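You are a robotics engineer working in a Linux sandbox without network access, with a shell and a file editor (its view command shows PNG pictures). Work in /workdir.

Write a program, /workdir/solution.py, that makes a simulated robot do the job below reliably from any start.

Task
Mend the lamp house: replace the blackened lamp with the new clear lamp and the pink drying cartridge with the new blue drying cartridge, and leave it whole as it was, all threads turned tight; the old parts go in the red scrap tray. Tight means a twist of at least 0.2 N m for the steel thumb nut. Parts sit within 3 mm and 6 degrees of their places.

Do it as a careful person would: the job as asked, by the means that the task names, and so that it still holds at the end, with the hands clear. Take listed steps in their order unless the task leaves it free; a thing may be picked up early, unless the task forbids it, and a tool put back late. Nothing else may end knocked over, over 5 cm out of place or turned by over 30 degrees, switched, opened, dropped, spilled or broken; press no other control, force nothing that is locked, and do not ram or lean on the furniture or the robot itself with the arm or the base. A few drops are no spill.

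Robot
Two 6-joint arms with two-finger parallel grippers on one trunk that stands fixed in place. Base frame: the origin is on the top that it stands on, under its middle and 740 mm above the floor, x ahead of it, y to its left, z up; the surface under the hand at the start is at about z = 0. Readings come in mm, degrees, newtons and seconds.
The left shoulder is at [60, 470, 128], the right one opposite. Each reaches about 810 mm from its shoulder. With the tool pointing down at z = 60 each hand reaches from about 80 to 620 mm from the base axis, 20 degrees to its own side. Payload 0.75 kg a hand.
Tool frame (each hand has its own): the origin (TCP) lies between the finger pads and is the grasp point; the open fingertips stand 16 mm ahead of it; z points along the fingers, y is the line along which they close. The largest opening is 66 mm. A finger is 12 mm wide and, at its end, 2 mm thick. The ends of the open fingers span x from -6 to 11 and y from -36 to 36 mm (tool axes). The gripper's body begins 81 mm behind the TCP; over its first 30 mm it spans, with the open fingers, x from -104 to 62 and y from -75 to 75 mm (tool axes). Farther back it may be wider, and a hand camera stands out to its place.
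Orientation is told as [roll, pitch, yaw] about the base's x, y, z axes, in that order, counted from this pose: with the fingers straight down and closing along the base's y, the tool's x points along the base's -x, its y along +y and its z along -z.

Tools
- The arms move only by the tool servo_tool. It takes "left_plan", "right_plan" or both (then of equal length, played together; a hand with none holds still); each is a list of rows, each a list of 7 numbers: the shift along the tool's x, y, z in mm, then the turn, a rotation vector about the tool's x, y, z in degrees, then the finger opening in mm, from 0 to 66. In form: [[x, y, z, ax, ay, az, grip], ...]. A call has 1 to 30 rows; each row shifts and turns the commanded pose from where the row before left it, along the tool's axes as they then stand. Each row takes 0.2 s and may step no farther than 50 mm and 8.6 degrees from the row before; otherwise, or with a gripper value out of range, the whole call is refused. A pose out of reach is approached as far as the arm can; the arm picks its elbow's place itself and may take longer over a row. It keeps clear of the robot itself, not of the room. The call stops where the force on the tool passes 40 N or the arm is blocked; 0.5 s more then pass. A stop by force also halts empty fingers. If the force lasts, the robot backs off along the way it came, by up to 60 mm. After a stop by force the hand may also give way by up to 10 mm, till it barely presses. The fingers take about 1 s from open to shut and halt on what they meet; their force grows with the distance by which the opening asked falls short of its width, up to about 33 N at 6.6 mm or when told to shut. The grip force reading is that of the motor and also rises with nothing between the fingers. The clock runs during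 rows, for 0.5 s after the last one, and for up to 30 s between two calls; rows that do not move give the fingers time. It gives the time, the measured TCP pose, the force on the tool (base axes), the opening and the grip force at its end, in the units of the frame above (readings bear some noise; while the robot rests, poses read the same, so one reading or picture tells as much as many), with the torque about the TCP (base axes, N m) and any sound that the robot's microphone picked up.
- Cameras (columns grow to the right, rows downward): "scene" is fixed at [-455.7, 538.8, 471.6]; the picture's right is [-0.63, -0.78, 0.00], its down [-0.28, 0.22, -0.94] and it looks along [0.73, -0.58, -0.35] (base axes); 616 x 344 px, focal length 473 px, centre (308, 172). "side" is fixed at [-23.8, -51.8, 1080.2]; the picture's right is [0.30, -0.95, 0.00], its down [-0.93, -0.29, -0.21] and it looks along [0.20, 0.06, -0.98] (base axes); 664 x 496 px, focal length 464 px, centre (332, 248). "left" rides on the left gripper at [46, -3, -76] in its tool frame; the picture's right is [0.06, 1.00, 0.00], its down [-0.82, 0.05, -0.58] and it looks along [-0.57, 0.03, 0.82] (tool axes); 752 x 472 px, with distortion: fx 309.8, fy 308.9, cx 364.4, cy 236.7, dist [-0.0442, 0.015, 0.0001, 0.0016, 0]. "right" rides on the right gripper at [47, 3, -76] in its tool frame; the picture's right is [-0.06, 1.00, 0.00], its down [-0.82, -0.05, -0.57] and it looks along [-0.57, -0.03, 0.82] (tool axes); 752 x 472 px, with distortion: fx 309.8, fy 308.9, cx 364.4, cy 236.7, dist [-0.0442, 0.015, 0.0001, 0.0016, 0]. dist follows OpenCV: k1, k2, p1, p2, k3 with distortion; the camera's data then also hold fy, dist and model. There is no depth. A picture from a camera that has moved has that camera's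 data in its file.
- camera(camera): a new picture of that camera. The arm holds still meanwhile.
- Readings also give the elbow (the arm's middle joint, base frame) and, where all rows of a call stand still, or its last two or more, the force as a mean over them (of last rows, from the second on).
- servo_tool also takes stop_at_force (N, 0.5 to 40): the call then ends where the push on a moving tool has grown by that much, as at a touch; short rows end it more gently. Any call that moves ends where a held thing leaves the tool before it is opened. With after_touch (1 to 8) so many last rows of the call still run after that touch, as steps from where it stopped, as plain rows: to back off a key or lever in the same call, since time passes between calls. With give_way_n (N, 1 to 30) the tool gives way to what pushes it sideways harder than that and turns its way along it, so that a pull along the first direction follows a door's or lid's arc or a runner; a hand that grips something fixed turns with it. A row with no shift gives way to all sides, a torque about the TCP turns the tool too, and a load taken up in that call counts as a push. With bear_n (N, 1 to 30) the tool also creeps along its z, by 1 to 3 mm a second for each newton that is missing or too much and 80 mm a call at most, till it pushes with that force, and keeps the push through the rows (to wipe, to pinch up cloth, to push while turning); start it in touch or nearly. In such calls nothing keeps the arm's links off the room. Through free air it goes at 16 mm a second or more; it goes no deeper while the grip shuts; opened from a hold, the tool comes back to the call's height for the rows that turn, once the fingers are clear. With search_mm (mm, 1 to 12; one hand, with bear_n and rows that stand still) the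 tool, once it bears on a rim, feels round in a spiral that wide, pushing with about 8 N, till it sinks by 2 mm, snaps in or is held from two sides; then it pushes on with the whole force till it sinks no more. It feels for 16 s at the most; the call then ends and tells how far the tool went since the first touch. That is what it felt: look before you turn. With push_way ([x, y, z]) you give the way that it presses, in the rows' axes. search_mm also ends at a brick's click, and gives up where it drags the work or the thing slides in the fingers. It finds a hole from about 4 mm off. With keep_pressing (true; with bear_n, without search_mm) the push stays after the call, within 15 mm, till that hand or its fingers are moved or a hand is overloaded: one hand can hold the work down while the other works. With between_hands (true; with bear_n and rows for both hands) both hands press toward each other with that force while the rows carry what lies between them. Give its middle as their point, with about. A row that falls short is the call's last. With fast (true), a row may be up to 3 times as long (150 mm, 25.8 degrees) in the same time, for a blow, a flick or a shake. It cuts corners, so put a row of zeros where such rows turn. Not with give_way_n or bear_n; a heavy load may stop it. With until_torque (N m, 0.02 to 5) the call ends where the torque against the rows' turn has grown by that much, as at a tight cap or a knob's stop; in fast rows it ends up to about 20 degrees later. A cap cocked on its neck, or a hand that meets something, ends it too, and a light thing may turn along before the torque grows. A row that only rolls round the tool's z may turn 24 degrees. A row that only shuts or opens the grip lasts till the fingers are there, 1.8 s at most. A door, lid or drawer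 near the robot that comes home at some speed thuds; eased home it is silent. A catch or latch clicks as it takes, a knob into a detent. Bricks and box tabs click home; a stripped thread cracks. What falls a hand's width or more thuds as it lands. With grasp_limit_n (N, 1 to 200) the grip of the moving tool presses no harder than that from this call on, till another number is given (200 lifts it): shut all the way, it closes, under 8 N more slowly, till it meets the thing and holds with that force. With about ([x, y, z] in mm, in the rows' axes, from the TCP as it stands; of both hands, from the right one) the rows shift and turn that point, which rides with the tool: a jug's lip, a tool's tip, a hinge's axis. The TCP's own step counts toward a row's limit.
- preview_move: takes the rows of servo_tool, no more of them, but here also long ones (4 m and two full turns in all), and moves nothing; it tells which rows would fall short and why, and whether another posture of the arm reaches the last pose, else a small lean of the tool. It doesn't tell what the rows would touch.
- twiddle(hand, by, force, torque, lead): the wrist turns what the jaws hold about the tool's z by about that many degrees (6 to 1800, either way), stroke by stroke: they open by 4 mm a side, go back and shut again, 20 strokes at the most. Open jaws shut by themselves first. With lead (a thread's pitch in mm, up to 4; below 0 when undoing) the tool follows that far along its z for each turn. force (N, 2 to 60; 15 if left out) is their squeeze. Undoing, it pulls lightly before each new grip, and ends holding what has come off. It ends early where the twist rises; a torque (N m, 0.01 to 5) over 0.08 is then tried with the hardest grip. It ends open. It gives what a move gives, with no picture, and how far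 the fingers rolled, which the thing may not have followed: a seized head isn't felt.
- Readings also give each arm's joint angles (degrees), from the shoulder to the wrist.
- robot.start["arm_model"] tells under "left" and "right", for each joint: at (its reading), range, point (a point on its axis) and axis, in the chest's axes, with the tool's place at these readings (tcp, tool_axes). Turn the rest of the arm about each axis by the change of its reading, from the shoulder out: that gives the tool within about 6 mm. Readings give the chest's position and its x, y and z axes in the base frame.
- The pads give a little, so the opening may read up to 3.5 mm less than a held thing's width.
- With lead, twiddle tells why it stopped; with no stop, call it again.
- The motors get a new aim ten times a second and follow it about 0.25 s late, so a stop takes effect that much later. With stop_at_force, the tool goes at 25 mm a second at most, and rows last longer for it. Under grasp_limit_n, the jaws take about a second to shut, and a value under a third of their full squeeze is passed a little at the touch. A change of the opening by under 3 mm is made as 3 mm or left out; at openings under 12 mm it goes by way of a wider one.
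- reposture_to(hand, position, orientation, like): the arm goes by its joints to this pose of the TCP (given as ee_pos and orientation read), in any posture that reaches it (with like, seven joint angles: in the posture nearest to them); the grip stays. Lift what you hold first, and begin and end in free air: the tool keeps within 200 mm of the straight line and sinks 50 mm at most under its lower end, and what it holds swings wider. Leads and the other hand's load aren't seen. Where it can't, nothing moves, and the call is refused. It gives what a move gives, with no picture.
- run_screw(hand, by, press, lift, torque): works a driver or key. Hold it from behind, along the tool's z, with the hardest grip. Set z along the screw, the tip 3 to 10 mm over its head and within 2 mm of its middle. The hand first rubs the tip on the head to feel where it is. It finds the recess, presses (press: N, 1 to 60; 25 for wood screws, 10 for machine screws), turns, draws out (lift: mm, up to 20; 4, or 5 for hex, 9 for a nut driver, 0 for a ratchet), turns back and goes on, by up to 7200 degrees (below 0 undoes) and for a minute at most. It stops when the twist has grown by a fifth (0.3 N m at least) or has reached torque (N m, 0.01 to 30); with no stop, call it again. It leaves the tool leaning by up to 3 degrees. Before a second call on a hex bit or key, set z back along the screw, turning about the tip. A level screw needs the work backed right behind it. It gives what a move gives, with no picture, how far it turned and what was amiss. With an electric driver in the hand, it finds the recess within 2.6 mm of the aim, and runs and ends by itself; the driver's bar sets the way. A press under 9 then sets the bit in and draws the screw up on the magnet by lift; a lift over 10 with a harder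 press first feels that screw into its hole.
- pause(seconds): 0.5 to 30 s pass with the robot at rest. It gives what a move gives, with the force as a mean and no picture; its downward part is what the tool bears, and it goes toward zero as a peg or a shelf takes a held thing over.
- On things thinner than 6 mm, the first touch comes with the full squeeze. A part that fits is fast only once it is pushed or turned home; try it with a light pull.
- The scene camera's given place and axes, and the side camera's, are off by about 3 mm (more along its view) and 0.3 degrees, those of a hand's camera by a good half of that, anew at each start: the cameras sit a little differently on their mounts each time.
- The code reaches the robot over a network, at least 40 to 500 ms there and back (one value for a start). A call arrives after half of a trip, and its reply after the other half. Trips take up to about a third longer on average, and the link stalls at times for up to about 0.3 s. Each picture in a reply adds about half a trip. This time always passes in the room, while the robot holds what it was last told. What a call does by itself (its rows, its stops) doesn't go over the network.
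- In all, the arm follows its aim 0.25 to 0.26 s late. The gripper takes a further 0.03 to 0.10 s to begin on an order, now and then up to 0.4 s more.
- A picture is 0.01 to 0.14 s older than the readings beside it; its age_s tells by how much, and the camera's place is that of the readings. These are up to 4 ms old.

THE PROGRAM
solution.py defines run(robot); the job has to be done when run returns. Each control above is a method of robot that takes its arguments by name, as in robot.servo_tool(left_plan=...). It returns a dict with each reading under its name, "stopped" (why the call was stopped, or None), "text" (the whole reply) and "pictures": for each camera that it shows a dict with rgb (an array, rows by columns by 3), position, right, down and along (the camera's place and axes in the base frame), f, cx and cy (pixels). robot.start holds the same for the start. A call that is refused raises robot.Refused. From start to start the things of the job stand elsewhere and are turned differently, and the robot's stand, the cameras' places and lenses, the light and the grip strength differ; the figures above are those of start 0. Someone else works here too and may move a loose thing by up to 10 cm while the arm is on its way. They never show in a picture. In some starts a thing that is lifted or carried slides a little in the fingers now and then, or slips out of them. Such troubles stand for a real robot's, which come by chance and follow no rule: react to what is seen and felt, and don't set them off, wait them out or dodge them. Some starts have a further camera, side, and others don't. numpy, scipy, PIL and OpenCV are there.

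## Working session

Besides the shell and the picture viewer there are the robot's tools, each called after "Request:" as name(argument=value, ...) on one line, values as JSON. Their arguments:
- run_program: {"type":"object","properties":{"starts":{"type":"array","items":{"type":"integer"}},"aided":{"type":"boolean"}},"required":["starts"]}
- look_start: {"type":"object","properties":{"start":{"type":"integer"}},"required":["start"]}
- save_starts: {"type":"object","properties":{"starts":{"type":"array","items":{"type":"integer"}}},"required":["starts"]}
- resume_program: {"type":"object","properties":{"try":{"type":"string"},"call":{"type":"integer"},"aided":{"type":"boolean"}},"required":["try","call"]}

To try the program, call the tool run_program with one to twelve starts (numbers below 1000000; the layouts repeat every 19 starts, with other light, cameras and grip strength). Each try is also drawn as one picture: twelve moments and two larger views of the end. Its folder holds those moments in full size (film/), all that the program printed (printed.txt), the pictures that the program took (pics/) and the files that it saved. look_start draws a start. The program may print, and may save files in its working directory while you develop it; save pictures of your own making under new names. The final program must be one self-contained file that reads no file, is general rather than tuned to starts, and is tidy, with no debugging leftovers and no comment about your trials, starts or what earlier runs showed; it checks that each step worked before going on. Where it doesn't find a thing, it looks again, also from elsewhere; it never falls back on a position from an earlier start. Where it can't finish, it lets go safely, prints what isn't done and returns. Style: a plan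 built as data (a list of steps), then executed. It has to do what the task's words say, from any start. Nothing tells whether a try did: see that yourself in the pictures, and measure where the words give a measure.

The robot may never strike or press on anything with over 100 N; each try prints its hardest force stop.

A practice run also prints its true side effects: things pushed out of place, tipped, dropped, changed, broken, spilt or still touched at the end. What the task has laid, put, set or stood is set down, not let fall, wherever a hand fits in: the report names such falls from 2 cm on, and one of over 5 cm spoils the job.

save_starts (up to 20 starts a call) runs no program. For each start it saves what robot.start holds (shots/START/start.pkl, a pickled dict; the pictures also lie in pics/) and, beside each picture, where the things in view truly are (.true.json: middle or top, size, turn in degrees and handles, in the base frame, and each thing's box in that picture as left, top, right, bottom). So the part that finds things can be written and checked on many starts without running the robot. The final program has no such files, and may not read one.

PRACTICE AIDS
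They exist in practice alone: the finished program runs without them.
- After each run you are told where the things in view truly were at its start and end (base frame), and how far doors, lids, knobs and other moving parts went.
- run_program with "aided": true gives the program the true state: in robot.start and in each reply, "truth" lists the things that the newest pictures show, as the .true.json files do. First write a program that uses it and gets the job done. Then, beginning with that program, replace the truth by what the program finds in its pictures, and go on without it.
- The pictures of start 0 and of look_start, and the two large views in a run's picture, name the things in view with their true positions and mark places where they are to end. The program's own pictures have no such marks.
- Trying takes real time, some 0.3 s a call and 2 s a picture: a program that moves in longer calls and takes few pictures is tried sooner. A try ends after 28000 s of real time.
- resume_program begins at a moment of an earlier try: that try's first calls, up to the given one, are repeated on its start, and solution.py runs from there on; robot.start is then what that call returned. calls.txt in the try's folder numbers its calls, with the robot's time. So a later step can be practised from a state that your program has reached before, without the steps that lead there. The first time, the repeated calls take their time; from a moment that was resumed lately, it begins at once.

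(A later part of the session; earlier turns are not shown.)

```bash
cd /workdir && cat src/e_room.py
```

```text
# ------------------------------------------------------------------ the room: where things are, and the ways between them

class Site:
    """A pose for a part on the table, in the tray or on the lamp house (its host), with the lift that clears it."""

    def __init__(self, local, support=None, lift=45.0, cost=0.0, floor=0.0):
        self.local, self.support, self.lift, self.cost, self.floor = local, support, lift, cost, floor
        self.T, self.host = support.T @ local if support else local, None if floor else support


class Hop:
    """One carry of a part: the arm, the grasp, and the tool's poses at the start and at the site."""

    def __init__(self, arm, grasp, start, site, end):
        self.arm, self.grasp, self.start, self.site, self.end = arm, grasp, start, site, end


class Room:
    BACK_OFF = 65.0

    def __init__(self, arms):
        self.arms, self.fixed, self.taken, self.troubles, self.slack = arms, robot_bodies(), [], [], 0.0
        self.leaflet, self.tray, self.house, self.holder = make_leaflet(), make_tray(), make_house(), make_holder()
        self.hood, self.nuts = make_hood(), [make_nut("thumb nut") for _ in STUDS]
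        self.old_lamp, self.new_lamp = make_lamp("blackened lamp", False), make_lamp("clear lamp", True)
        self.old_cartridge = make_cartridge("pink cartridge", "pink")
        self.new_cartridge = make_cartridge("blue cartridge", "blue")
        self.things = [self.leaflet, self.tray, self.house, self.holder, self.new_cartridge, self.new_lamp,
                       self.hood, *self.nuts, self.old_lamp, self.old_cartridge]
        for thing, seat in zip(self.things[6:], (HOOD_SEAT, *NUT_SEATS, LAMP_SEAT, CARTRIDGE_SEAT)):
            thing.put(seat, self.house)

    def carried_by(self, host):
        return [thing for thing in self.things if thing.host is host]

    def whole(self, thing):
        """The shape of a thing together with what sits on it."""
        return sum((part.shape.moved(part.local[:3, 3]) for part in self.carried_by(thing)), thing.shape)

    def bodies(self, without=(), held=False):
        return self.fixed + [(thing.shape, thing.T) for thing in self.things if thing.known and thing not in without
                             and thing.host not in without and (held or not isinstance(thing.host, Arm))]

    def distance(self, points, without=()):
        return np.min([shape.distance(carry(inv(T), points)) for shape, T in self.bodies(without)], 0)

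    # ---- seeing

    def prepare(self, views, thing):
        """Tell the views what may stand in front of a thing."""
        for view in views:
            links = [body for arm in self.arms if np.linalg.norm(arm.T[:3, 3] - view.eye) > 150 for body in arm.bodies()]
            view.blockers = self.bodies([thing], True) + links

    def patches(self, thing):
        return bare_house() if thing is self.house and self.hood.host is not thing else thing.patches

    def search(self, thing, views, near=None, within=np.inf, way=None, but=()):
        """Look for a thing by its colours: anywhere on the table or near a place, resting in any way or a given one."""
        def allowed(xy):
            ok = (np.abs(xy - (150, 0)) < (620, 560)).all(1)
            if thing is not self.leaflet:
                ok &= self.distance(np.c_[xy, np.full(len(xy), 12.0)], [thing]) > thing.high[1] * 0.8 - 6
            for wrong in but:
                ok &= np.linalg.norm(xy - wrong, axis=1) > 22
            return ok if near is None else ok & (np.linalg.norm(xy - near[:2], axis=1) < within)

        self.prepare(views, thing)
        found = {i: patches.search(views, thing.cell, thing.yaws, allowed)
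                 for i, patches in enumerate(self.patches(thing)) if way in (None, i)}
        way = max(found, key=lambda i: found[i][1] + 0.2 * (i == thing.usual))
        place, evidence = found[way]
        log("search", thing.name, way, place, evidence)
        if evidence < 0.42:
            return False
        in_tray = thing is not self.tray and self.in_tray(place)
        thing.floor = TRAY_FLOOR * in_tray
        thing.put(flat(*place, thing.floor) @ thing.rests[way])
        if not isinstance(thing, Part):
            sigma = (8, 6, 3, 0.05, 2, 3) if thing is self.leaflet else (8, 8, 0.1, 0.05, 0.05, 4)
            fit = fit_shape(views, self.whole(thing), thing.T, sigma)
            thing.put(fit.T if fit.share > 0.45 else thing.T)
        return True

    def perches(self, thing, view):
        """The likeliest poses, by its colours, of a thing that has fallen on the lamp house or the holder."""
        levels = [(self.house, 30), (self.house, 96 if self.hood.host is self.house else 43), (self.holder, 19)]
        rests, found = thing.rests, []
        if thing is self.hood:
            levels[-1] = self.house, 0
            rests = [Hood.tipped(*angles) for angles in product(range(-120, 121, 30), (-25, 0, 25))]
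        self.prepare([view], thing)
        for (support, height), rest in product(levels, rests):
            if support.known and view.shows(view.project(support.middle)):
                rest, back = shifted(rest, Z * height), inv(support.T)
                place, evidence = thing.spots.resting(rest).search([view], thing.cell, thing.yaws, lambda xy: (
                    np.abs(xy @ back[:2, :2].T + back[:2, 3]) < support.high[:2] + thing.high[0]).all(1))
                if evidence > 0.35:
                    found.append((evidence, flat(*place) @ rest))
        return [T for _, T in sorted(found, key=lambda entry: -entry[0])[:12]]

    def in_tray(self, place):
        return self.tray.known and bool((np.abs(carry(inv(self.tray.T), np.r_[place[:2], 0])[:2]) < (82, 52)).all())

    def evidence(self, thing, views):
        """How strongly each of the views bears out that a thing is still in its place."""
        self.prepare(views, thing)
        way, place = thing.resting()
        places = place + np.array([(x, y, 0) for x, y in product((-4, 0, 4), repeat=2)])
        return np.array([self.patches(thing)[way].evidence(view, places, True).max() for view in views])

    def refit(self, thing, view, reach=14, doubt=(5, 5, 2, 0.7, 0.7, 4), share=0.45, count=14):
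        """Measure a free thing's pose by its edges in a hand's picture; tells the share of them that it found."""
        self.prepare([view], thing)
        way, place = thing.resting()
        fits = []
        for other in (0, 2) if thing in self.nuts and way != 1 else (way,):
            rest, doubts = thing.rests[other], np.reshape(doubt, (2, 3))
            guess = flat(*place, thing.floor) @ rest
            if thing.perched:
                guess, doubts = thing.T @ inv(thing.rests[way]) @ rest, np.outer((1, 2), np.ones(3)) * doubts.max(1)[:, None]
            fit = seek_shape(view, self.whole(thing), guess, np.abs(doubts @ rest[:3, :3]).ravel(), reach, level=True)
            log("refit", thing.name, fit, guess)
            fits.append((fit.share + 0.06 * (other == way), fit))
        fit = max(fits, key=lambda entry: entry[0])[1]
        if fit.share < share or fit.count < count:
            return 0.0
        thing.local = fit.T
        return fit.share

    def refind(self, thing, view, near, within, fallen=False):
        """Find a thing afresh in a hand's picture: of the likely places and ways of resting, the one its edges bear out."""
        def rate(reach, doubt):
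            share = self.refit(thing, view, reach, (doubt, doubt, 2, 0.7, 0.7, 9), thing.sure, 35)
            apart = thing is self.hood or self.distance(thing.middle[None], [thing])[0] > 4
            found.append((share * apart - 0.05 * thing.perched, thing.local, thing.floor, thing.perched))

        def sure(margin):
            return max(entry[0] for entry in found) > thing.sure + margin

        found, tried, before = [(0.0, thing.local, thing.floor, thing.perched)], [], thing.place
        if thing.known and not thing.perched:
            rate(100, 35)
        while len(tried) < 8 and not sure(0.08):
            spots = []
            for way in range(len(thing.rests)):
                if self.search(thing, [view], near, within, way, tried):
                    spots.append(thing.middle[:2])
                    rate(24, 7)
            if not spots:
                break
            tried += spots
        if fallen and not sure(0.2):
            for T in self.perches(thing, view):
                thing.put(T, perched=True)
                thing.floor = 0.0
                rate(24, 7)
        share, thing.local, thing.floor, thing.perched = max(found, key=lambda entry: entry[0])
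        if share:
            thing.face_like(before)
        return share

    def refit_round(self, thing, view):
        """Measure the neighbours of a thing too, so that the gaps between them are right."""
        for other in self.things[1:]:
            if other is not thing and other.host is None and other.known:
                if other.shape.distance(carry(inv(other.T), carry(thing.T, thing.hull))).min() < 60:
                    self.refit(other, view, 20, share=0.62, count=50)

    # ---- moving clear of things

    def clearance(self, arm, poses, width, load=None, without=()):
        """For each pose of the tool: the posture, the degrees to the joints' limits, and the free space round the arm."""
        q, elbow, wrist, room = arm.reach(poses)
        spheres = hand_spheres(width)
        fingers = spheres[:, 3] < 10
        if load is not None:
            spheres = np.vstack([spheres, np.c_[carry(load.local, load.hull), np.zeros(len(load.hull))]])
            fingers = np.r_[fingers, np.ones(len(spheres) - len(fingers), bool)]
        ok = room > -4
        T, t = np.reshape(poses, (-1, 4, 4))[ok], np.linspace(0.15, 1, 6)[:, None]
        points = np.concatenate([spheres[:, :3] @ T[:, :3, :3].transpose(0, 2, 1) + T[:, None, :3, 3],
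                                 wrist[ok, None] + t * (elbow - wrist)[ok, None]], 1)
        radii, fingers = np.r_[spheres[:, 3], np.full(6, 55.0)], np.r_[fingers, np.zeros(6, bool)]
        low = points[..., 2] - radii
        free = np.full(len(q), -99.0)
        free[ok] = np.minimum(self.distance(points, without) - radii, np.where(fingers & (low > -0.5), low + 10, low)).min(1)
        return q, room, free

    def route(self, arm, goal):
        """Postures that lead the arm and its load to a pose, clear of all that is known."""
        load = next(iter(self.carried_by(arm)), None)
        width = max(arm.width, arm.grip)

        def steps(a, b):
            far, angle = gap(arm.kin.forward(np.r_[a[:5], 0]), arm.kin.forward(np.r_[b[:5], 0]))
            n = int(max(1.15 * far / 28, (1.1 * angle + abs(a[5] - b[5])) / 7.5, np.abs(a - b)[:5].max() / 7)) + 1
            return list(np.linspace(a, b, n + 1)[1:])

        def free(postures):
            _, room, space = self.clearance(arm, [arm.kin.forward(q) for q in postures], width, load)
            return np.where(room > -3, space, -99)

        def clear(a, b):
            path = steps(a, b)
            tool = np.array([arm.kin.forward(q)[:3, 3] for q in path])
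            need = np.minimum(*(np.minimum(space - 1 + margin / 96 * np.linalg.norm(tool - T[:3, 3], axis=1), margin)
                                for space, T in zip(ends, (arm.T, goal))))
            return (free(path) > need).all()

        def straightened(corners):
            if len(corners) < 2:
                return []
            onward = next(i for i in range(len(corners) - 1, 0, -1) if i == 1 or clear(corners[0], corners[i]))
            return steps(corners[0], corners[onward]) + straightened(corners[onward:])

        start, end, tucked = arm.posture, arm.kin.angles(goal), arm.kin.angles(arm.home)
        ends, random = np.maximum(free([start, end]), -5), np.random.default_rng(len(self.troubles))
        trees = [[start]], [[end]]
        for tried in range(900):
            margin = (24, 12, 4)[tried // 300]
            own, other = trees[tried % 2], trees[1 - tried % 2]
            branch = own[int(len(own) * random.uniform() ** 2) * (tried > 40)]
            if tried % 300:
                aim = np.r_[branch[-1][0], tucked[1:5], branch[-1][5]] if tried > 40 and tried % 4 < 2 else other[0][0]
                q = branch[-1] + random.uniform(0, 0.6) * (aim - branch[-1]) * random.integers(0, 2, 6).clip(tried % 3 > 0)
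                via = arm.kin.angles(shifted(arm.kin.forward(q), random.normal((0, 0, 90), 45, 3) * min(0.25 + tried / 80, random.uniform(0.2, 1.6))))
                if free([via])[0] < 0.6 * margin or not clear(branch[-1], via):
                    continue
                own.append(branch := branch + [via])
            for partner in other[:1] + sorted(other[1:], key=lambda chain: np.abs(chain[-1] - branch[-1]).sum())[:2]:
                if clear(branch[-1], partner[-1]):
                    corners = branch + partner[::-1]
                    return straightened(corners[::-1] if tried % 2 else corners)
        raise Hitch(f"no free way for the {arm.side} arm")

    def vantages(self, arm, target, distance):
        """Free poses from which the hand's camera has a place in view, and their postures."""
        outward = heading(target - arm.kin.shoulder)
        tilts = [np.zeros(3)] + [turn(Z * (outward + way)) @ Y * -tilt for way, tilt in
                                 ((0, 25), (0, 45), (60, 35), (-60, 35), (100, 30), (-100, 30), (180, 15))]
        poses = np.array([pose(target, turn(tilt) @ turn(Z * (outward + yaw)) @ DOWN) @ pose((8, 0, -distance))
                          for tilt in tilts for yaw in range(-135, 136, 45)])
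        q, room, free = self.clearance(arm, poses, 66)
        good = (room > 6) & (free > 28)
        return poses[good], q[good]

    # ---- where parts can be set down, and how they get there

    def table_sites(self, part, costs, count, lying=False):
        """The best free sites on the table, which surely extends between the things that stand on it."""
        feet = [(x, y) for x in (-55, 170) for y in (-470, 470)]
        outline = np.vstack([feet] + [carry(thing.T, thing.corners)[:, :2] for thing in self.things
                                      if thing.known and thing.host is None])
        sides = ConvexHull(outline).equations
        spots = np.array([(x, y, 0.0) for x in range(-300, 640, 30) for y in range(-360, 361, 30)])
        spots = spots[[not self.in_tray(p) and all(np.linalg.norm(p - t) > 45 for t in self.taken) for p in spots]]
        way = 1 if lying else part.usual
        rests = [flat(0, 0, yaw) @ part.rests[way] for yaw in range(0, 360, 30 if way or part is self.hood else 360)]
        points = spots[:, None, None] + np.array([carry(rest, part.hull) for rest in rests])
        inside = -(points[..., :2] @ sides[:, :2].T + sides[:, 2]).max((2, 3))
        space = self.distance(points, [part]).min(2)
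        total = costs(spots)[:, None] + np.clip((55 - space) / 15, 0, 3) + np.clip((60 - inside) / 40, 0, 2)
        total[(space < 20) | (inside < 0)] = np.inf
        return [Site(shifted(rests[k], spots[i]), cost=total[i, k]) for i in np.argsort(total.min(1))[:count]
                for k in np.flatnonzero(np.isfinite(total[i]))]

    def tray_sites(self, part):
        sites = []
        for x, y, yaw in product(range(-54, 55, 18), (-20, 0, 20), range(0, 360, 30)):
            site = Site(flat(x, y, yaw, TRAY_FLOOR) @ part.rests[1], self.tray, 50, max(36 - abs(x), 0) / 3, TRAY_FLOOR)
            axis = carry(site.T, np.outer(np.linspace(0.1, 0.9, 5), Z * part.high[2]))
            if self.distance(axis + Z * 4, [part]).min() > part.high[0] + 3:
                sites.append(site)
        return sites

    def house_site(self, part, seat):
        return Site(seat, self.house, 36.0 if part in self.nuts else 88.0)

    def own_site(self, part):
        if part.host is self.house:
            return self.house_site(part, part.local)
        return Site(part.T, lift=90.0 if part.perched or (part is self.hood and part.T[2, 2] < 0.9) else 45.0)

    def access(self, arm, part, grasp, sites):
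        """For each site, the cost of holding the part there in this grasp, and the tool's pose."""
        numbers, tools = zip(*[(i, site.T @ SPUN[spin] @ grasp.T) for i, site in enumerate(sites)
                               for spin in (part.SPINS if abs(site.T[2, 2]) > 0.7 else (0,))])
        numbers, tools = np.array(numbers), np.array(tools)
        lifts = np.array([site.lift for site in sites])[numbers, None] * Z
        shifts = [0 * lifts, lifts, -self.BACK_OFF * tools[:, :3, 2], 0.4 * lifts, -0.4 * self.BACK_OFF * tools[:, :3, 2]]
        cost, posture = np.where(tools[:, 2, 2] < -0.25, grasp.cost, np.inf), np.zeros((len(tools), 6))
        for k, shift in enumerate(shifts):
            alive = np.flatnonzero(np.isfinite(cost))
            if len(alive):
                poses = tools[alive]
                poses[:, :3, 3] += shift[alive]
                q, room, free = self.clearance(arm, poses, grasp.opening, without=[part])
                posture[alive] = q if k == 0 else posture[alive]
                tight = np.clip(1 - room / 20, 0, 1) ** 2 + 2 * np.clip(1 - free / 14, 0, 1) ** 2 + np.clip(3 - free, 0, 6) / 2
                cost[alive] += np.where((room > -self.slack) & (free > -self.slack) & (np.abs(q - posture[alive]).max(1) < 60), tight, np.inf)
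        lens, feet = (tools @ arm.mount)[:, :3, 3], np.array([site.T[:3, 3] for site in sites])[numbers] + 12 * Z
        alive = np.isfinite(cost)
        sight = lens[alive, None] + np.linspace(0.1, 0.65, 6)[:, None] * (feet - lens)[alive, None]
        cost[alive] += 3 * np.clip(1 - self.distance(sight, [part]).min(1) / 16, 0, 1)
        cost += np.abs(posture[:, 5]) / 400 + np.abs(posture[:, 3]) / 100
        best = [np.flatnonzero(numbers == i)[np.argmin(cost[numbers == i])] for i in range(len(sites))]
        return cost[best], tools[best]

    def plan(self, part, goals, house_arm, held=None):
        """The first hop of the best way to a goal: at once, or through one or two regrasps on the table."""
        def costs(spots):
            return sum(np.linalg.norm(spots[:, :2] - p[:2], axis=1) for p in (part.middle, goals[0].T[:3, 3])) / 250

        @lru_cache(maxsize=None)
        def layer(name):
            if name == "start":
                return [self.own_site(part)]
            if name == "goal":
                return goals
            return self.table_sites(part, costs, 30 + int(25 * self.slack), name == "lying")

        @lru_cache(maxsize=None)
        def table(option, name):
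            (arm, grasp), sites = option, layer(name)
            barred = not sites or (sites[0].host and (grasp.cost >= Grasp.AWKWARD or part.stands and (arm is not house_arm or grasp.T[2, 2] > -0.99)))
            if barred:
                return np.full(max(len(sites), 1), np.inf), None
            cost, tools = self.access(arm, part, grasp, sites)
            return cost + np.array([site.cost for site in sites]) / 2 + 2 * self.troubles.count((part, *option)), tools

        def after(names):
            """For each site of the first layer, the cost of going on from there through the others."""
            if len(names) == 1:
                return 0.0
            onward = {option: (table(option, names[1])[0] + after(names[1:])).min() for option in options}
            return np.min([table(o, names[0])[0] + 5 + onward[o] for o in options if np.isfinite(onward[o])]
                          or [np.inf], 0)

        options = [(arm, grasp) for arm, grasp in product(self.arms, part.grasps) if grasp.cost < Grasp.AWKWARD]
        firsts = {held: 0.0} if held else {o: table(o, "start")[0][0] for o in product(self.arms, part.grasps)}
        firsts = {o: firsts[o] for rank, o in enumerate(sorted(firsts, key=firsts.get))
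                  if np.isfinite(firsts[o]) and (o in options or rank < 6)}
        ways = [("goal",), ("table", "goal"), ("table", "table", "goal")]
        if part in self.nuts:
            ways[2:] = ("lying", "goal"), ("lying", "table", "goal")
        best, least = None, np.inf
        for names in ways:
            if least > 5 * len(names) + 3 and firsts:
                onward = after(names)
                for option, first in firsts.items():
                    cost, tools = table(option, names[0])
                    i = int(np.argmin(cost + onward))
                    if first + (cost + onward)[i] < least:
                        least = first + (cost + onward)[i]
                        start = None if held else table(option, "start")[1][0]
                        best = Hop(*option, start, layer(names[0])[i], tools[i])
        log("plan", part.name, best, least)
        return best
```

```bash
cd /workdir && cat src/f_eyes.py
```

```text
# ------------------------------------------------------------------ finding the things and calibrating the arms

class Eyes:
    """Keeps the room's model true to the pictures."""

    ERRORS = np.array([1.5, 1.5, 1.5, 3, 3, 3, 0.4, 0.4])

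    def __init__(self, robot, room):
        self.robot, self.room = robot, room
        self.cameras = [name for name in robot.start["pictures"] if name not in ("left", "right")]
        self.sightings, self.priors = [], {}

    def fixed_views(self):
        return [View(self.robot.camera(camera=name)["pictures"][name]) for name in self.cameras]

    def travel(self, arm, goal):
        """Send the other arm home and take this one to a pose."""
        for mover, T in [(other, other.home) for other in self.room.arms if other is not arm] + [(arm, goal)]:
            if gap(mover.T, T)[0] > (1 if mover is arm else 50) or (mover is arm and gap(mover.T, T)[1] > 1):
                mover.follow(self.room.route(mover, T), 32)

    def wake(self):
        """Raise the hands over all that stands on the table, and let the cameras find their fingers."""
        for arm in self.room.arms:
            arm.grip = 66.0
            way = arm.home[:3, 3] - arm.T[:3, 3]
            raised = np.array([shifted(arm.T, Z * max(way[2], 1) + share * way * (1, 1, 0)) for share in np.linspace(0, 1, 21)])
            arm.go(raised[np.argmax(arm.reach(raised)[3] > 3)], 30)
            inward = -np.sign(arm.home[1, 3])
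            for yaw in (0, 40, 80):
                arm.go(pose(arm.home[:3, 3], turn(Z * yaw * inward) @ DOWN), 30)
                if arm.find_fingers():
                    break

    def sight(self, arm, view, landmark, reach):
        """Note where a hand's picture shows a landmark, whatever the arm's readings say."""
        self.room.prepare([view], landmark)
        view.blockers = [] if reach > 30 else view.blockers
        fit = seek_shape(view, self.room.whole(landmark), landmark.T, (15, 15, 15, 4, 4, 4), reach)
        log("sight", arm.side, landmark.name, fit, landmark.T)
        if fit.share < 0.55 or fit.count < 50:
            return False
        weight = np.linalg.cholesky(np.linalg.inv(2 * fit.doubt + np.diag(np.square([0.5] * 3 + [0.15] * 3)))).T
        self.sightings.append((arm, arm.q, landmark, inv(arm.T) @ fit.T, weight))
        self.priors.setdefault(landmark, (flat(*landmark.resting()[1]), np.array([40, 40, 6])))
        return True

    def calibrate(self):
        """Fit the errors of the joints and the places of the landmarks to all sightings."""
        arms, marks = self.room.arms, list(self.priors)

        def unpack(x):
            return (dict(zip(arms, x[:16].reshape(2, 8) * self.ERRORS)),
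                    {mark: self.priors[mark][0] @ flat(*(self.priors[mark][1] * own))
                     for mark, own in zip(marks, x[16:].reshape(-1, 3))})

        def misses(x):
            errors, places = unpack(x)
            rows = [x]
            for arm, q, mark, seen, weight in self.sightings:
                off = inv(arm.kin.forward(arm.kin.bent(q, errors[arm])) @ seen) @ places[mark]
                miss = weight @ np.r_[off[:3, 3], turn_of(off[:3, :3])]
                rows.append(miss / (1 + miss @ miss / 40) ** 0.25)
            return np.concatenate(rows)

        errors, places = unpack(least_squares(misses, np.zeros(16 + 3 * len(marks)), max_nfev=30).x)
        for arm in arms:
            arm.errors = errors[arm]
        for mark in marks:
            mark.put(places[mark])
        log("errors", errors[arms[0]], errors[arms[1]])

    def overview(self):
        """Pictures from high above with both hands, placed by what they show of the tray and the house."""
        room, shots = self.room, []
        for arm in room.arms:
            side = np.sign(arm.home[1, 3])
            for x, y, yaw, tilt in ((250, 260, -110, 0), (300, 150, -170, -10), (330, 170, -60, 10), (180, 280, -140, 5)):
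                outward = heading(np.array([x, y * side, 0]) - arm.kin.shoulder)
                T = pose((x, y * side, 335), turn(turn(Z * outward) @ Y * -tilt) @ turn(Z * yaw * side) @ DOWN)
                self.travel(arm, T)
                view = arm.look()
                shots.append((arm, arm.q, view))
                for mark in (room.tray, room.house):
                    before = mark.local
                    settled = any(a is arm for a, *_ in self.sightings)
                    if not (settled and mark.known and self.sight(arm, view, mark, 25)):
                        if not (room.search(mark, [view], *([mark.middle, 120] if mark.known else [])) and self.sight(arm, view, mark, 12)):
                            mark.put(before)
                    if self.sightings:
                        self.calibrate()
                        view.T = arm.T @ arm.mount
        for arm, q, view in shots:
            view.T = arm.kin.forward(arm.kin.bent(q, arm.errors)) @ arm.mount
        return [view for _, _, view in shots]

    def survey(self):
        """Find the six things that stand on the table."""
        room, views = self.room, self.fixed_views()
        if any(view.T[2, 2] < -0.6 for view in views):
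            for thing in room.things[:6]:
                if room.search(thing, views) and thing in (room.tray, room.house, room.holder):
                    self.priors[thing] = (flat(*thing.resting()[1]), np.array([4, 4, 1]))
        if not all(thing.known for thing in room.things[:4]):
            views += self.overview()
            for thing in room.things[:6]:
                if thing not in self.priors:
                    room.search(thing, views)
        for thing in (room.house, room.tray):
            if not thing.known:
                raise Hitch(f"the {thing.name} is not to be seen")

    def tune(self, arm):
        """Look at the nearest landmarks from the postures that tell most about the arm's errors."""
        room = self.room
        marks = sorted((m for m in (room.house, room.holder, room.tray) if m.known),
                       key=lambda m: np.linalg.norm(m.middle - arm.kin.shoulder) - 150 * (m is room.house) + 60 * (m is room.tray))
        choices = []
        for mark in marks[:2]:
            for T, q in zip(*room.vantages(arm, mark.T[:3, 3] + Z * 0.6 * mark.high[2], 135)):
                back = inv(mark.T)
                offs = [back @ arm.kin.forward(arm.kin.bent(q, 0.1 * e)) @ inv(T) @ mark.T for e in np.diag(self.ERRORS)]
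                slopes = np.array([np.r_[off[:3, 3], 2 * turn_of(off[:3, :3])] for off in offs]) * 10
                choices.append((mark, T, q, slopes @ slopes.T))
        known, seen = np.eye(8), 0
        for _ in range(9):
            if seen == 5 or not choices:
                break
            gains = [np.linalg.slogdet(known + gain)[1] - np.abs(q - arm.posture).max() / 250
                     + 6 * (seen == 0) * (mark is marks[0]) + 30 * (seen == 0) * -T[2, 2] for mark, T, q, gain in choices]
            mark, T, _, gain = choices.pop(int(np.argmax(gains)))
            self.travel(arm, T)
            view = arm.look()
            if self.sight(arm, view, mark, (60, 35, 22)[min(seen, 2)]):
                self.calibrate()
                known, seen = known + gain, seen + 1
        if seen < 3:
            raise Hitch(f"the {arm.side} hand does not see its landmarks")

    def refresh(self):
        """Check with the fixed cameras that the larger things are still where they were."""
        room, views = self.room, self.fixed_views()
        for thing in room.things:
            if thing.host is None and thing.known and not thing.perched and not isinstance(thing, Part):
                evidence, before = room.evidence(thing, views), thing.T
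                if evidence.max() < 0.2 and evidence.min() < -0.15:
                    log("moved", thing.name, evidence)
                    room.search(thing, views, thing.middle, 140, thing.resting()[0])
                    thing.face_like(before)

    def look_at(self, target, distance):
        """A picture of a place, from as straight above as the nearest hand gets; None if no hand gets there."""
        room = self.room
        for arm in sorted(room.arms, key=lambda a: np.linalg.norm(a.kin.shoulder - target)):
            poses, postures = room.vantages(arm, target, distance)
            if len(poses) and room.hood.host is not arm:
                arm.grip = arm.grip if room.carried_by(arm) else 66.0
                self.travel(arm, poses[np.argmin(np.abs(postures - arm.posture).max(1) + 500 * poses[:, 2, 2])])
                return arm, arm.look()
        return None, None

    def hunt(self, thing):
        """Find a thing that is not where it was: with the fixed cameras, then with the hands from many places."""
        room, views = self.room, self.fixed_views()
        near, before = thing.place[:3, 3] * (1, 1, 0), (thing.local, thing.floor, thing.perched)
        targets = [np.array([x, y, 0.0]) for x, y in product((-120, 110, 300, 480), (-260, -90, 90, 260))]
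        targets = [near] + sorted(targets, key=lambda p: np.linalg.norm(p - near))
        if room.search(thing, views, near, 250):
            targets.insert(int(np.linalg.norm(thing.middle - near) > 130), thing.middle * (1, 1, 0))
        thing.local, thing.floor, thing.perched = before
        for rank, target in enumerate(targets):
            _, view = self.look_at(target, 190)
            if view and room.refind(thing, view, target, 240, thing.grasp is not None and rank < 5):
                return
        if not thing.known:
            raise Hitch(f"the {thing.name} is not to be seen")

    def check(self, arm, thing, reach=14, view=None, **options):
        """Measure a thing's pose with the hand's camera. If it has moved or gone, the step starts over."""
        view = view or arm.look()
        before = thing.T
        if not (self.room.refit(thing, view, reach, **options) or self.room.refind(thing, view, thing.middle, 140)):
            thing.doubted = not isinstance(thing, Part)
            if not thing.doubted:
                thing.lose()
            raise Hitch(f"the {thing.name} is not where it was")
        far, angle = gap(before, thing.T)
        if far > 22 or angle > 22:
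            raise Hitch(f"the {thing.name} has moved")
        return view

    def in_hand(self, arm, part):
        """Measure how a part sits between the fingers."""
        if arm.width < part.grasp.width - 7:
            raise Hitch(f"the {part.name} has slipped out")
        view = arm.look()
        sigma = np.abs(np.array([(3.5, 0.4, 3.5), (0.6, 3.5, 0.6)]) @ part.local[:3, :3]).ravel()

        def slid(ways):
            return [arm.T @ pose((x, 0, 12 + z), turn(Y * angle)) @ pose(-12 * Z) @ part.local for x, z, angle in ways]

        fit = best_fit(view, part.shape, part.T, sigma, slid(
            [(0, 0, 0), (0, 5, 0), (0, 10, 0), (4, 3, 0), (-4, 3, 0), (0, 0, 8), (0, 0, -8)]))
        log("in hand", part.name, fit, part.T)
        if fit.share < (0.75 if part is self.room.hood else 0.43):
            fits = [fit, seek_shape(view, part.shape, part.T, 3 * sigma, 45)]
            fits += [best_fit(view, part.shape, T, sigma, [T]) for T in slid(product([0], (0, 5), range(-90, 91, 12)))]
            fit = max(fits, key=lambda f: f.share * (f.count > 25) - 0.1 * (f is not fits[0]))
            log("in hand again", part.name, fit, part.T)
        if fit.share > 0.43:
            part.put(inv(arm.T) @ fit.T, arm)
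        return view
```

```bash
cd /workdir && cat src/g_job.py
```

```text
# ------------------------------------------------------------------ the job

class Mender:
    TRIES = 8

    def __init__(self, robot):
        self.arms = [Arm(robot, side) for side in ("left", "right")]
        self.room = Room(self.arms)
        self.eyes = Eyes(robot, self.room)
        self.hand, self.origin, self.last, self.clicks = None, None, None, 0

    def steps(self):
        room, eyes = self.room, self.eyes
        nuts = list(zip(room.nuts, NUT_SEATS))
        return [("raise the hands", eyes.wake),
                ("find the things", eyes.survey),
                *[(f"calibrate the {arm.side} arm", eyes.tune, arm) for arm in self.arms],
                ("bring the lamp house within reach", self.fetch_house),
                *[("take off a thumb nut", self.set_aside, nut) for nut, _ in nuts],
                ("take off the hood", self.set_aside, room.hood),
                ("tell the lamp from the cartridge", self.inspect),
                ("put the blackened lamp in the tray", self.scrap, room.old_lamp),
                ("fit the clear lamp", self.fit, room.new_lamp, LAMP_SEAT),
                ("put the pink cartridge in the tray", self.scrap, room.old_cartridge),
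                ("fit the blue cartridge", self.fit, room.new_cartridge, CARTRIDGE_SEAT),
                ("put on the hood", self.fit, room.hood, HOOD_SEAT),
                *[("put on and tighten a thumb nut", self.fit, nut, seat) for nut, seat in nuts],
                ("put the lamp house back", self.return_house),
                ("take the hands clear", self.clear)]

    # ---- steps

    def fetch_house(self):
        """Choose the hand for the nuts, and slide the lamp house the least way that lets it reach both from above."""
        room, house = self.room, self.room.house
        arm = self.hand = min(self.arms, key=lambda a: np.linalg.norm(a.kin.shoulder - house.middle)
                              - 0.2 * np.linalg.norm(a.kin.shoulder - room.tray.middle))
        if self.origin is None:
            self.origin = self.last = house.T

        def in_reach(shift, spare):
            tops = [carry(house.T @ seat, Z * 64) + shift for seat in NUT_SEATS]
            return arm.reach([arm.spun(pose(top + spare * unit((top - arm.kin.shoulder) * (1, 1, 0)), DOWN), 0)
                              for top in tops])[3].min() > 0

        for _ in range(3):
            if in_reach(0, 0):
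                return
            shifts = sorted(product(range(-120, 121, 12), range(-120, 121, 12), [0]), key=np.linalg.norm)
            shift = next((s for s in shifts if in_reach(s, 16) and room.distance(
                carry(house.T, house.hull) + np.linspace(0.3, 1, 4)[:, None, None] * s, [house]).min() > 8), None)
            if shift is None:
                break
            self.slide_house(shifted(house.T, shift))
        raise Hitch("the thumb nuts are out of reach")

    def return_house(self):
        """Undo the way that the hands have moved the lamp house, if it is worth it."""
        for far, angle in ((25, 15), (30, 18), (35, 22)):
            self.track()
            if (np.array(gap(self.room.house.T, self.origin)) < (far, angle)).all():
                return
            self.slide_house(self.origin)
        raise Hitch("the lamp house is not back in its place")

    def set_aside(self, part):
        room = self.room
        side = np.sign(self.hand.home[1, 3])

        def costs(spots):
            crowding = sum(np.clip(1 - np.linalg.norm(spots - thing.middle, axis=1) / 260, 0, 1) * weight
                           for thing, weight in ((room.new_lamp, 12), (room.new_cartridge, 12), (room.house, 6)) if thing.known)
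            reach = np.linalg.norm(spots - self.hand.kin.shoulder, axis=1)
            return (np.linalg.norm(spots - room.house.middle, axis=1) / 60 + crowding + np.clip((reach - 480) / 20, 0, 9)
                    + np.clip((270 - reach) / 20, 0, 9) + np.clip((160 - side * spots[:, 1]) / 60, 0, 5))

        kept = [site.T[:3, 3] for site in room.table_sites(room.hood, costs, 1)[:1] if part is not room.hood]
        self.bring(part, lambda: room.table_sites(
            part, lambda spots: costs(spots) + sum(9 * (np.linalg.norm(spots - p, axis=1) < 130) for p in kept), 60),
            lambda: part.host is None and not part.perched and part.T[2, 2] > 0.9
            and room.distance(carry(part.T, part.hull), [part]).min() > 10)

    def inspect(self):
        """The closed house looks the same from both ends; the open one tells which end is which."""
        room, arm, house = self.room, self.hand, self.room.house
        poses, postures = room.vantages(arm, house.T[:3, 3] + Z * 45, 125)
        self.eyes.travel(arm, poses[np.argmin(np.abs(postures - arm.posture).max(1) + 1000 * poses[:, 2, 2])])
        view = arm.look()
        room.prepare([view], house)
        fits = [seek_shape(view, room.whole(house), T, (5, 5, 2, 0.7, 0.7, 3), 14, True) for T in (house.T, house.T @ HALF_TURN)]
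        pink = [view.classes["pink"][tuple(np.round(view.project(carry(fit.T @ CARTRIDGE_SEAT, Z * 48))).astype(int)[::-1])]
                for fit in fits]
        scores = [fit.share + 0.2 * p for fit, p in zip(fits, pink)]
        log("inspect", *fits, pink)
        if max(scores) < 0.5 or abs(scores[0] - scores[1]) < 0.08:
            raise Hitch("the inside of the lamp house is not clear to see")
        house.put(fits[int(np.argmax(scores))].T)
        if scores[1] > scores[0]:
            room.hood.put(room.hood.T @ HALF_TURN)

    def scrap(self, part):
        self.bring(part, lambda: self.room.tray_sites(part), lambda: part.floor > 0)

    def fit(self, part, seat):
        self.bring(part, lambda: [self.room.house_site(part, seat)], lambda: part.host is self.room.house)
        if part in self.room.nuts:
            self.tighten(part)
        elif part is not self.room.hood:
            self.press_home(part)

    def clear(self):
        self.eyes.travel(self.arms[0], self.arms[0].home)

    # ---- sliding the lamp house

    def track(self):
        """When someone else has moved the lamp house, the place where it belongs moves with it."""
        now = self.room.house.T
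        if max(gap(self.last, now)) > 22:
            self.origin = now @ inv(self.last) @ self.origin
        self.last = now

    def slide_house(self, goal):
        room, arm, house = self.room, self.hand, self.room.house
        costs = [room.access(arm, house, grasp, [Site(house.T), Site(goal)])[0].sum() for grasp in house.grasps]
        if np.isinf(min(costs)):
            raise Hitch("the handle of the lamp house is out of reach")
        grasp = house.grasp = house.grasps[int(np.argmin(costs))]
        arm.grip = grasp.opening
        self.approach(arm, house, lambda: house.T @ grasp.T, room.BACK_OFF)
        self.close_in(arm, house, lambda: house.T @ grasp.T)
        self.grip(arm, house)
        held = inv(arm.T) @ house.T
        arm.push(goal @ inv(held), 8 * unit(goal[:3, 3] - house.T[:3, 3]), pace=3)
        log("slid", arm)
        arm.push(arm.T, 0 * Z)
        house.put(arm.T @ held)
        house.put(flat(*house.resting()[1]))
        self.let_go(arm, grasp.opening)
        try:
            self.eyes.check(arm, house, 30)
        finally:
            self.last = house.T

    # ---- carrying

    def bring(self, part, goals, arrived):
        """Carry a part to one of the goals, with regrasps on the table where they are needed."""
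        room, eyes = self.room, self.eyes
        for _ in range(6):
            if not part.known or not (part.host or part.grasp):
                eyes.hunt(part)
            if arrived():
                return
            eyes.refresh()
            held = (part.host, part.grasp) if isinstance(part.host, Arm) else None
            sites = goals()
            for room.slack in (0.0, 1.0, 2.0):
                hop = room.plan(part, sites, self.hand, held) if sites else None
                if hop:
                    break
            else:
                thing = room.house if held or part.host else part
                arm, view = eyes.look_at(thing.middle, 150)
                if view:
                    room.refit_round(thing, eyes.check(arm, thing, 30, view))
                raise Hitch(f"there is no way to carry the {part.name} there")
            room.troubles.append((part, hop.arm, hop.grasp))
            if not held:
                self.pick(hop.arm, part, hop.grasp, hop.start)
            self.place(hop.arm, part, hop.site, hop.end @ inv(hop.grasp.T))
            room.troubles.pop()
        raise Hitch(f"the {part.name} does not get there")

    def pick(self, arm, part, grasp, tool):
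        room, eyes = self.room, self.eyes
        seated = part.host is room.house
        screwed = seated and part in room.nuts
        watched = room.house if seated else part
        hold = inv(part.T) @ (self.over_nut(part.T, self.sweep(part.T)[1]) if screwed else tool)
        lift = room.own_site(part).lift
        arm.grip, part.grasp = grasp.opening, grasp
        self.approach(arm, part, lambda: part.T @ hold, 40 if part in room.nuts else room.BACK_OFF)
        if screwed:
            held = self.unscrew(part)
        else:
            self.close_in(arm, watched, lambda: part.T @ hold)
            held = self.grip(arm, part)
        start = pose(np.r_[arm.T[:2, 3], (part.T @ hold)[2, 3]], arm.T[:3, :3])
        part.put(held, arm)
        part.floor = 0.0
        if seated and not part.stands:
            self.pull(arm, part)
        arm.go(shifted(start, Z * lift), 12)
        eyes.in_hand(arm, part)

    def approach(self, arm, part, goal, back):
        """Come up to a part along the fingers, with two looks on the way."""
        watched = part.host or part
        self.eyes.travel(arm, goal() @ pose(-back * Z))
        self.room.refit_round(watched, self.eyes.check(arm, watched, 26))
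        _, room, free = self.room.clearance(arm, [goal() @ pose(-Z * d) for d in (0, 12, 24)], arm.grip, without=[part])
        log("approach", room.min(), free.min())
        if room.min() < -3 or free.min() < -2.5:
            raise Hitch(f"there is no room to take the {part.name} this way")
        arm.settle(goal() @ pose(-24 * Z), 1.5, height=4, tries=3)
        self.eyes.check(arm, watched)

    def close_in(self, arm, watched, goal, within=1.2, point=(0, 0, 0)):
        """Go to a pose that depends on a thing's place, and look again until the two agree."""
        doubt = (2.5, 2.5, 1.5, 0.7, 0.7, 2)
        self.track()
        for _ in range(3):
            arm.settle(goal(), 0.7 * within, point, 1.2, pace=8)
            if self.room.carried_by(arm):
                self.room.refit(watched, arm.look(), 8, doubt, count=60)
            else:
                self.eyes.check(arm, watched, 10, doubt=doubt, share=0.32 if isinstance(watched, Part) else 0.45)
            miss = carry(goal(), point) - carry(arm.T, point)
            log("miss", miss)
            if np.hypot(*miss[:2]) < within and abs(miss[2]) < 2:
                break

    def work(self, arm, end, forces, point, done=lambda: False, step=3.2):
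        """Move straight up or down toward a pose, with the next force whenever the hand gets no further."""
        way, forces = Z * np.sign(end[2, 3] - arm.T[2, 3]), list(forces)

        def left():
            return (carry(end, point) - carry(arm.T, point)) @ way

        while forces and left() > 1 and not done():
            before = left()
            arm.push(shifted(end, -way * max(before - step, 0)), way * forces[0], point)
            log("work", forces[0], left(), arm)
            if arm.stopped:
                break
            if before - left() < 1.1:
                forces.pop(0)
        return left()

    def pull(self, arm, part):
        start = arm.T
        self.work(arm, shifted(start, Z * 15), (5, 9, 12, 15, 18, 22, 26, 30), part.local[:3, 3])
        arm.go(shifted(start, Z * 30), 5, free=False)
        log("pulled", arm.T[2, 3] - start[2, 3], arm)

    def grip(self, arm, part):
        """Shut the fingers on a part, and tell the pose that it takes between them."""
        grasp = part.grasp
        seen, meant, height = inv(arm.T) @ part.T, inv(grasp.T), carry(grasp.T, Z * 10)[2]
        arm.jaws(0)
        log("grip", part.name, arm.width)
        if not grasp.width - 4.5 < arm.width < grasp.width + 4:
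            self.let_go(arm, grasp.opening)
            if part.host and seek_shape(arm.look(), part.shape, part.T, (3, 3, 3, 1, 1, 1), 14).share < 0.4:
                part.lose()
            raise Hitch(f"the fingers missed the {part.name}")
        axis = unit(seen[:3, 2] * (1, 0, 1) + meant[:3, 2] * Y)
        return pose(carry(seen, Z * height) * (1, 0, 1) - axis * height, swing(meant[:3, 2], axis) @ meant[:3, :3])

    def let_go(self, arm, opening, back=Room.BACK_OFF):
        arm.jaws(opening)
        arm.go(arm.T @ pose((0, 0, -back)), 10)

    def place(self, arm, part, site, target):
        room, eyes = self.room, self.eyes
        support, local = site.support, site.local @ inv(site.T) @ target
        if site.host and part in room.nuts:
            seat = support.T @ site.local
            local = inv(support.T) @ self.over_nut(seat, self.sweep(seat)[0]) @ inv(part.grasp.T)

        def above(height):
            return shifted(support.T @ local if support else local, Z * height) @ inv(part.local)

        if site.host and part is room.hood:
            self.peek(arm, part, above(site.lift))
        eyes.travel(arm, above(site.lift))
        view = eyes.in_hand(arm, part)
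        if support and part is not room.hood:
            eyes.check(arm, support, 24, view)
        if site.host:
            return self.mount(arm, part, site.local, above)
        arm.settle(above(22), 2.0, part.local[:3, 3], 3, pace=10, tries=3)
        self.work(arm, above(0), (1.5, 3), part.local[:3, 3], step=6)
        height = arm.T[2, 3] - above(0)[2, 3]
        log("set down", part.name, height, arm)
        if height > 7:
            room.taken.append(part.middle * (1, 1, 0))
            arm.go(above(site.lift), 12)
            raise Hitch(f"something is in the way of the {part.name}")
        part.put(part.T)
        part.floor = site.floor
        arm.jaws(0, 1.5)
        self.let_go(arm, part.grasp.opening, room.BACK_OFF if part not in room.nuts else 45)
        eyes.check(arm, part, 20)

    # ---- putting parts on the lamp house

    def peek(self, arm, part, over):
        """The hood in the hand hides what is below it, so look at the lamp house from beside it."""
        poses = np.array([over @ pose((0, way * 75, 0)) for way in (-1, 1)])
        _, room, free = self.room.clearance(arm, poses, arm.width, part)
        self.eyes.travel(arm, poses[np.argmax(np.minimum(room, free))])
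        self.eyes.check(arm, self.room.house, 24, self.eyes.in_hand(arm, part))

    def mount(self, arm, part, seat, above):
        room, eyes = self.room, self.eyes
        depth, forces = {room.hood: (12, (2, 4)), room.new_lamp: (11, (3, 7)),
                         room.new_cartridge: (13.7, (3, 8, 13, 18))}.get(part, (9, (2,)))
        point = carry(part.local, Z * (63 if part is room.hood else 0))
        if part is room.hood:
            arm.settle(above(depth + 3), 0.5, point, pace=8, tries=10)
        else:
            arm.settle(above(depth + 20), 1.5, point, 4, tries=3)
            eyes.check(arm, room.house, 10, eyes.in_hand(arm, part))
            self.close_in(arm, room.house, lambda: above(depth + 4), 0.8, point)
        log("mark", "mount")
        self.clicks = self.heard()
        left = self.work(arm, above(-3), forces, point) - 3
        if part in room.nuts:
            return self.start_thread(part, seat)
        if left > 4:
            arm.bear(-Z, 8, search_mm=5)
            sunk = "sank" in arm.text
            log("searched", arm.stopped)
            arm.relax()
            left = self.work(arm, pose(np.r_[arm.T[:2, 3], above(-3)[2, 3]], arm.T[:3, :3]), forces, point) - 3
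            if left > depth - (2 if sunk else 5):
                arm.go(above(depth + 25), 8)
                raise Hitch(f"the {part.name} does not go in")
        arm.push(arm.T, 0 * Z)
        part.put(seat, room.house)
        self.let_go(arm, part.grasp.opening)
        eyes.check(arm, room.house)

    def heard(self):
        return sum(arm.clicks for arm in self.arms)

    def press_home(self, part):
        """Press a part into its socket with the shut fingertips: the lamp till it clicks, the cartridge to its stop."""
        room, eyes, arm, tip = self.room, self.eyes, self.hand, np.array([3.4, 0, 16.1])
        clicks = part is room.new_lamp
        if clicks and self.heard() > self.clicks:
            return
        arm.grip = 0.0
        grasp = Grasp(pose(Z * part.high[2], DOWN) @ pose(-tip), 0, 0)
        hold = inv(part.T) @ room.access(arm, part, grasp, [Site(part.T)])[1][0]

        def over(height):
            return shifted(part.T @ hold, Z * height)

        eyes.travel(arm, over(45))
        eyes.check(arm, room.house, 26)
        self.close_in(arm, room.house, lambda: over(12), 1.5, tip)
        left = self.work(arm, over(-8), (4, 11, 17, 23, 29, 35), tip,
                         lambda: self.heard() > self.clicks if clicks else arm.force[2] > 29) - 8
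        arm.push(arm.T, 0 * Z)
        arm.go(over(45), 10)
        log("pressed", left, self.heard() - self.clicks)
        if left < -6:
            part.lose()
            raise Hitch(f"the {part.name} is not in its socket")
        if left > 5.5 or (clicks and self.heard() == self.clicks):
            raise Hitch(f"the {part.name} is not home")

    # ---- the thumb nuts

    def over_nut(self, T, spin):
        """The tool's pose for a nut at T, with the last joint at the given angle."""
        grasp = self.room.nuts[0].grasps[0].T
        return self.hand.spun(T @ pose(Z * grasp[2, 3], DOWN), spin) @ pose(-X * grasp[0, 3])

    def sweep(self, T):
        """The widest range of the last joint through which the hand can turn a nut at T."""
        spins = np.arange(-165, 166, 15)
        _, _, free = self.room.clearance(self.hand, [self.over_nut(T, spin) for spin in spins], 34, without=[self.room.house])
        runs = [(a, b) for a, b in product(range(len(spins)), repeat=2) if a + 4 <= b and (free[a:b + 1] > 0).all()]
        if not runs:
            raise Hitch("there is no room to turn a thumb nut")
        return spins[list(max(runs, key=lambda run: run[1] - run[0]))]

    def unscrew(self, nut):
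        """Undo a nut stroke by stroke; in the later strokes a light pull lifts it as soon as it is free."""
        arm, house = self.hand, self.room.house
        low, high = self.sweep(nut.T)
        for _ in range(int(10 * 360 / (high - low))):
            self.close_in(arm, house, lambda: self.over_nut(nut.T, high), 1.3)
            held, before = self.grip(arm, nut), arm.T[2, 3]
            if nut.local[2, 3] - NUT_SEATS[0][2, 3] < 3.5:
                turned = arm.roll(low - high, (high - low) / 360)
            else:
                turned = arm.roll(low - high, rest=7, bear_n=2, push_way=[0, 0, -1])
            log("stroke", turned, arm.T[2, 3] - before, arm)
            if arm.T[2, 3] - before < 6 and (arm.T[2, 3] - before > 1.6 or nut.local[2, 3] > 100.6):
                arm.bear(Z, 3, 10)
                log("tug", arm.T[2, 3] - before, arm)
            if arm.T[2, 3] - before > 4:
                return held
            nut.local = shifted(nut.local, Z * min(-turned / 360, 102 - nut.local[2, 3]))
            arm.jaws(nut.grasp.opening - 2)
            arm.roll(high - arm.q[5])
        self.let_go(arm, nut.grasp.opening, 40)
        raise Hitch("a thumb nut does not come off")

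    def start_thread(self, nut, seat):
        """Turn a nut onto its stud, and let go of it only when a light pull shows that the thread holds."""
        arm, house = self.hand, self.room.house
        start = arm.T
        if self.room.troubles.count((nut, arm, nut.grasp)) > 2:
            arm.bear(-Z, 3, search_mm=4)
            log("searched", arm.stopped)
        turned = arm.roll(self.sweep(house.T @ seat)[1] - arm.q[5], bear_n=3, until_torque=TIGHT)
        log("first stroke", turned, arm.T[2, 3] - start[2, 3], arm)
        cocked, before = bool(arm.stopped), arm.T[2, 3]
        if cocked:
            arm.roll(-turned - 10, rest=3, bear_n=2, push_way=[0, 0, -1])
        else:
            arm.bear(Z, 3, 10)
            if 1 < arm.T[2, 3] - before < 4:
                arm.bear(Z, 4, 10)
        log("tug", arm.T[2, 3] - before, arm)
        if cocked or arm.T[2, 3] - before > 3.5:
            arm.go(shifted(start, Z * 30), 6)
            raise Hitch("a thumb nut does not take the thread")
        nut.put(shifted(seat, Z * (6 - turned / 360)), house)

    def tighten(self, nut):
        """Turn a nut down stroke by stroke till the twist stops it, and a short turn in a new grip stops too."""
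        arm, house, turns, stops = self.hand, self.room.house, 102 - nut.local[2, 3], 0
        low, high = self.sweep(nut.T)
        if gap(arm.T, self.over_nut(nut.T, low))[0] > 12:
            arm.grip = nut.grasp.opening
            self.approach(arm, nut, lambda: self.over_nut(nut.T, low), 40)
        while stops < 2 and turns < 9:
            angle, pace = (32, 3) if stops else (high - low, 22 if turns + (high - low) / 360 < 5.6 else 10)
            first = np.clip(arm.q[5], low, high - angle)
            arm.jaws(nut.grasp.opening - 2)
            arm.roll(first - arm.q[5])
            self.close_in(arm, house, lambda: self.over_nut(nut.T, first), 1.3)
            self.grip(arm, nut)
            turned = arm.roll(angle, -angle / 360, 2, pace, until_torque=TIGHT)
            log("stroke", turned, turns, arm)
            turns, stops = turns + turned / 360, (stops + 1) * bool(arm.stopped)
            nut.put(pose(np.r_[nut.local[:2, 3], max(102 - turns, 96)]), house)
        self.let_go(arm, nut.grasp.opening, 40)
        if turns < 5:
            self.pick(arm, nut, nut.grasp, None)
            raise Hitch("a thumb nut jams before it is down")
        if stops < 2:
            raise Hitch("a thumb nut does not get tight")

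    # ---- running the plan

    def recover(self):
        """After a hitch: note what has slipped out of a hand, back away from what was hit, and find what is in doubt."""
        for arm in self.arms:
            blocked = "force" in (arm.stopped or "") or "block" in (arm.stopped or "")
            for part in self.room.carried_by(arm):
                arm.jaws(0)
                if arm.width < part.grasp.width - 7:
                    part.lose()
            loaded = self.room.carried_by(arm)
            if not loaded and not arm.grip:
                arm.jaws(min(arm.width + 12, 66))
            if blocked:
                arm.go(shifted(arm.T, 25 * (Z if loaded else -arm.T[:3, 2])), 6, free=False)
        for thing in self.room.things:
            if thing.doubted:
                thing.doubted = False
                self.eyes.hunt(thing)

    def attempt(self, name, action, *arguments):
        for tried in range(self.TRIES):
            try:
                if tried:
                    self.recover()
                action(*arguments)
                return True
            except Hitch as hitch:
                print(f"{name}: {hitch}")
                log("HITCH", hitch)
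        return False

    def let_go_of_all(self):
        for arm in self.arms:
            for part in self.room.carried_by(arm):
                self.bring(part, lambda: self.room.table_sites(
                    part, lambda spots: np.linalg.norm(spots - part.middle, axis=1) / 100, 60), lambda: part.host is None)
        self.clear()


def run(robot):
    mender = Mender(robot)
    steps = mender.steps()
    while steps and mender.attempt(*steps[0]):
        steps.pop(0)
    if steps:
        mender.attempt("let go safely", mender.let_go_of_all)
        print("Not done: " + "; ".join(name for name, *_ in steps) + ".")
    else:
        print("The lamp house is mended.")
```

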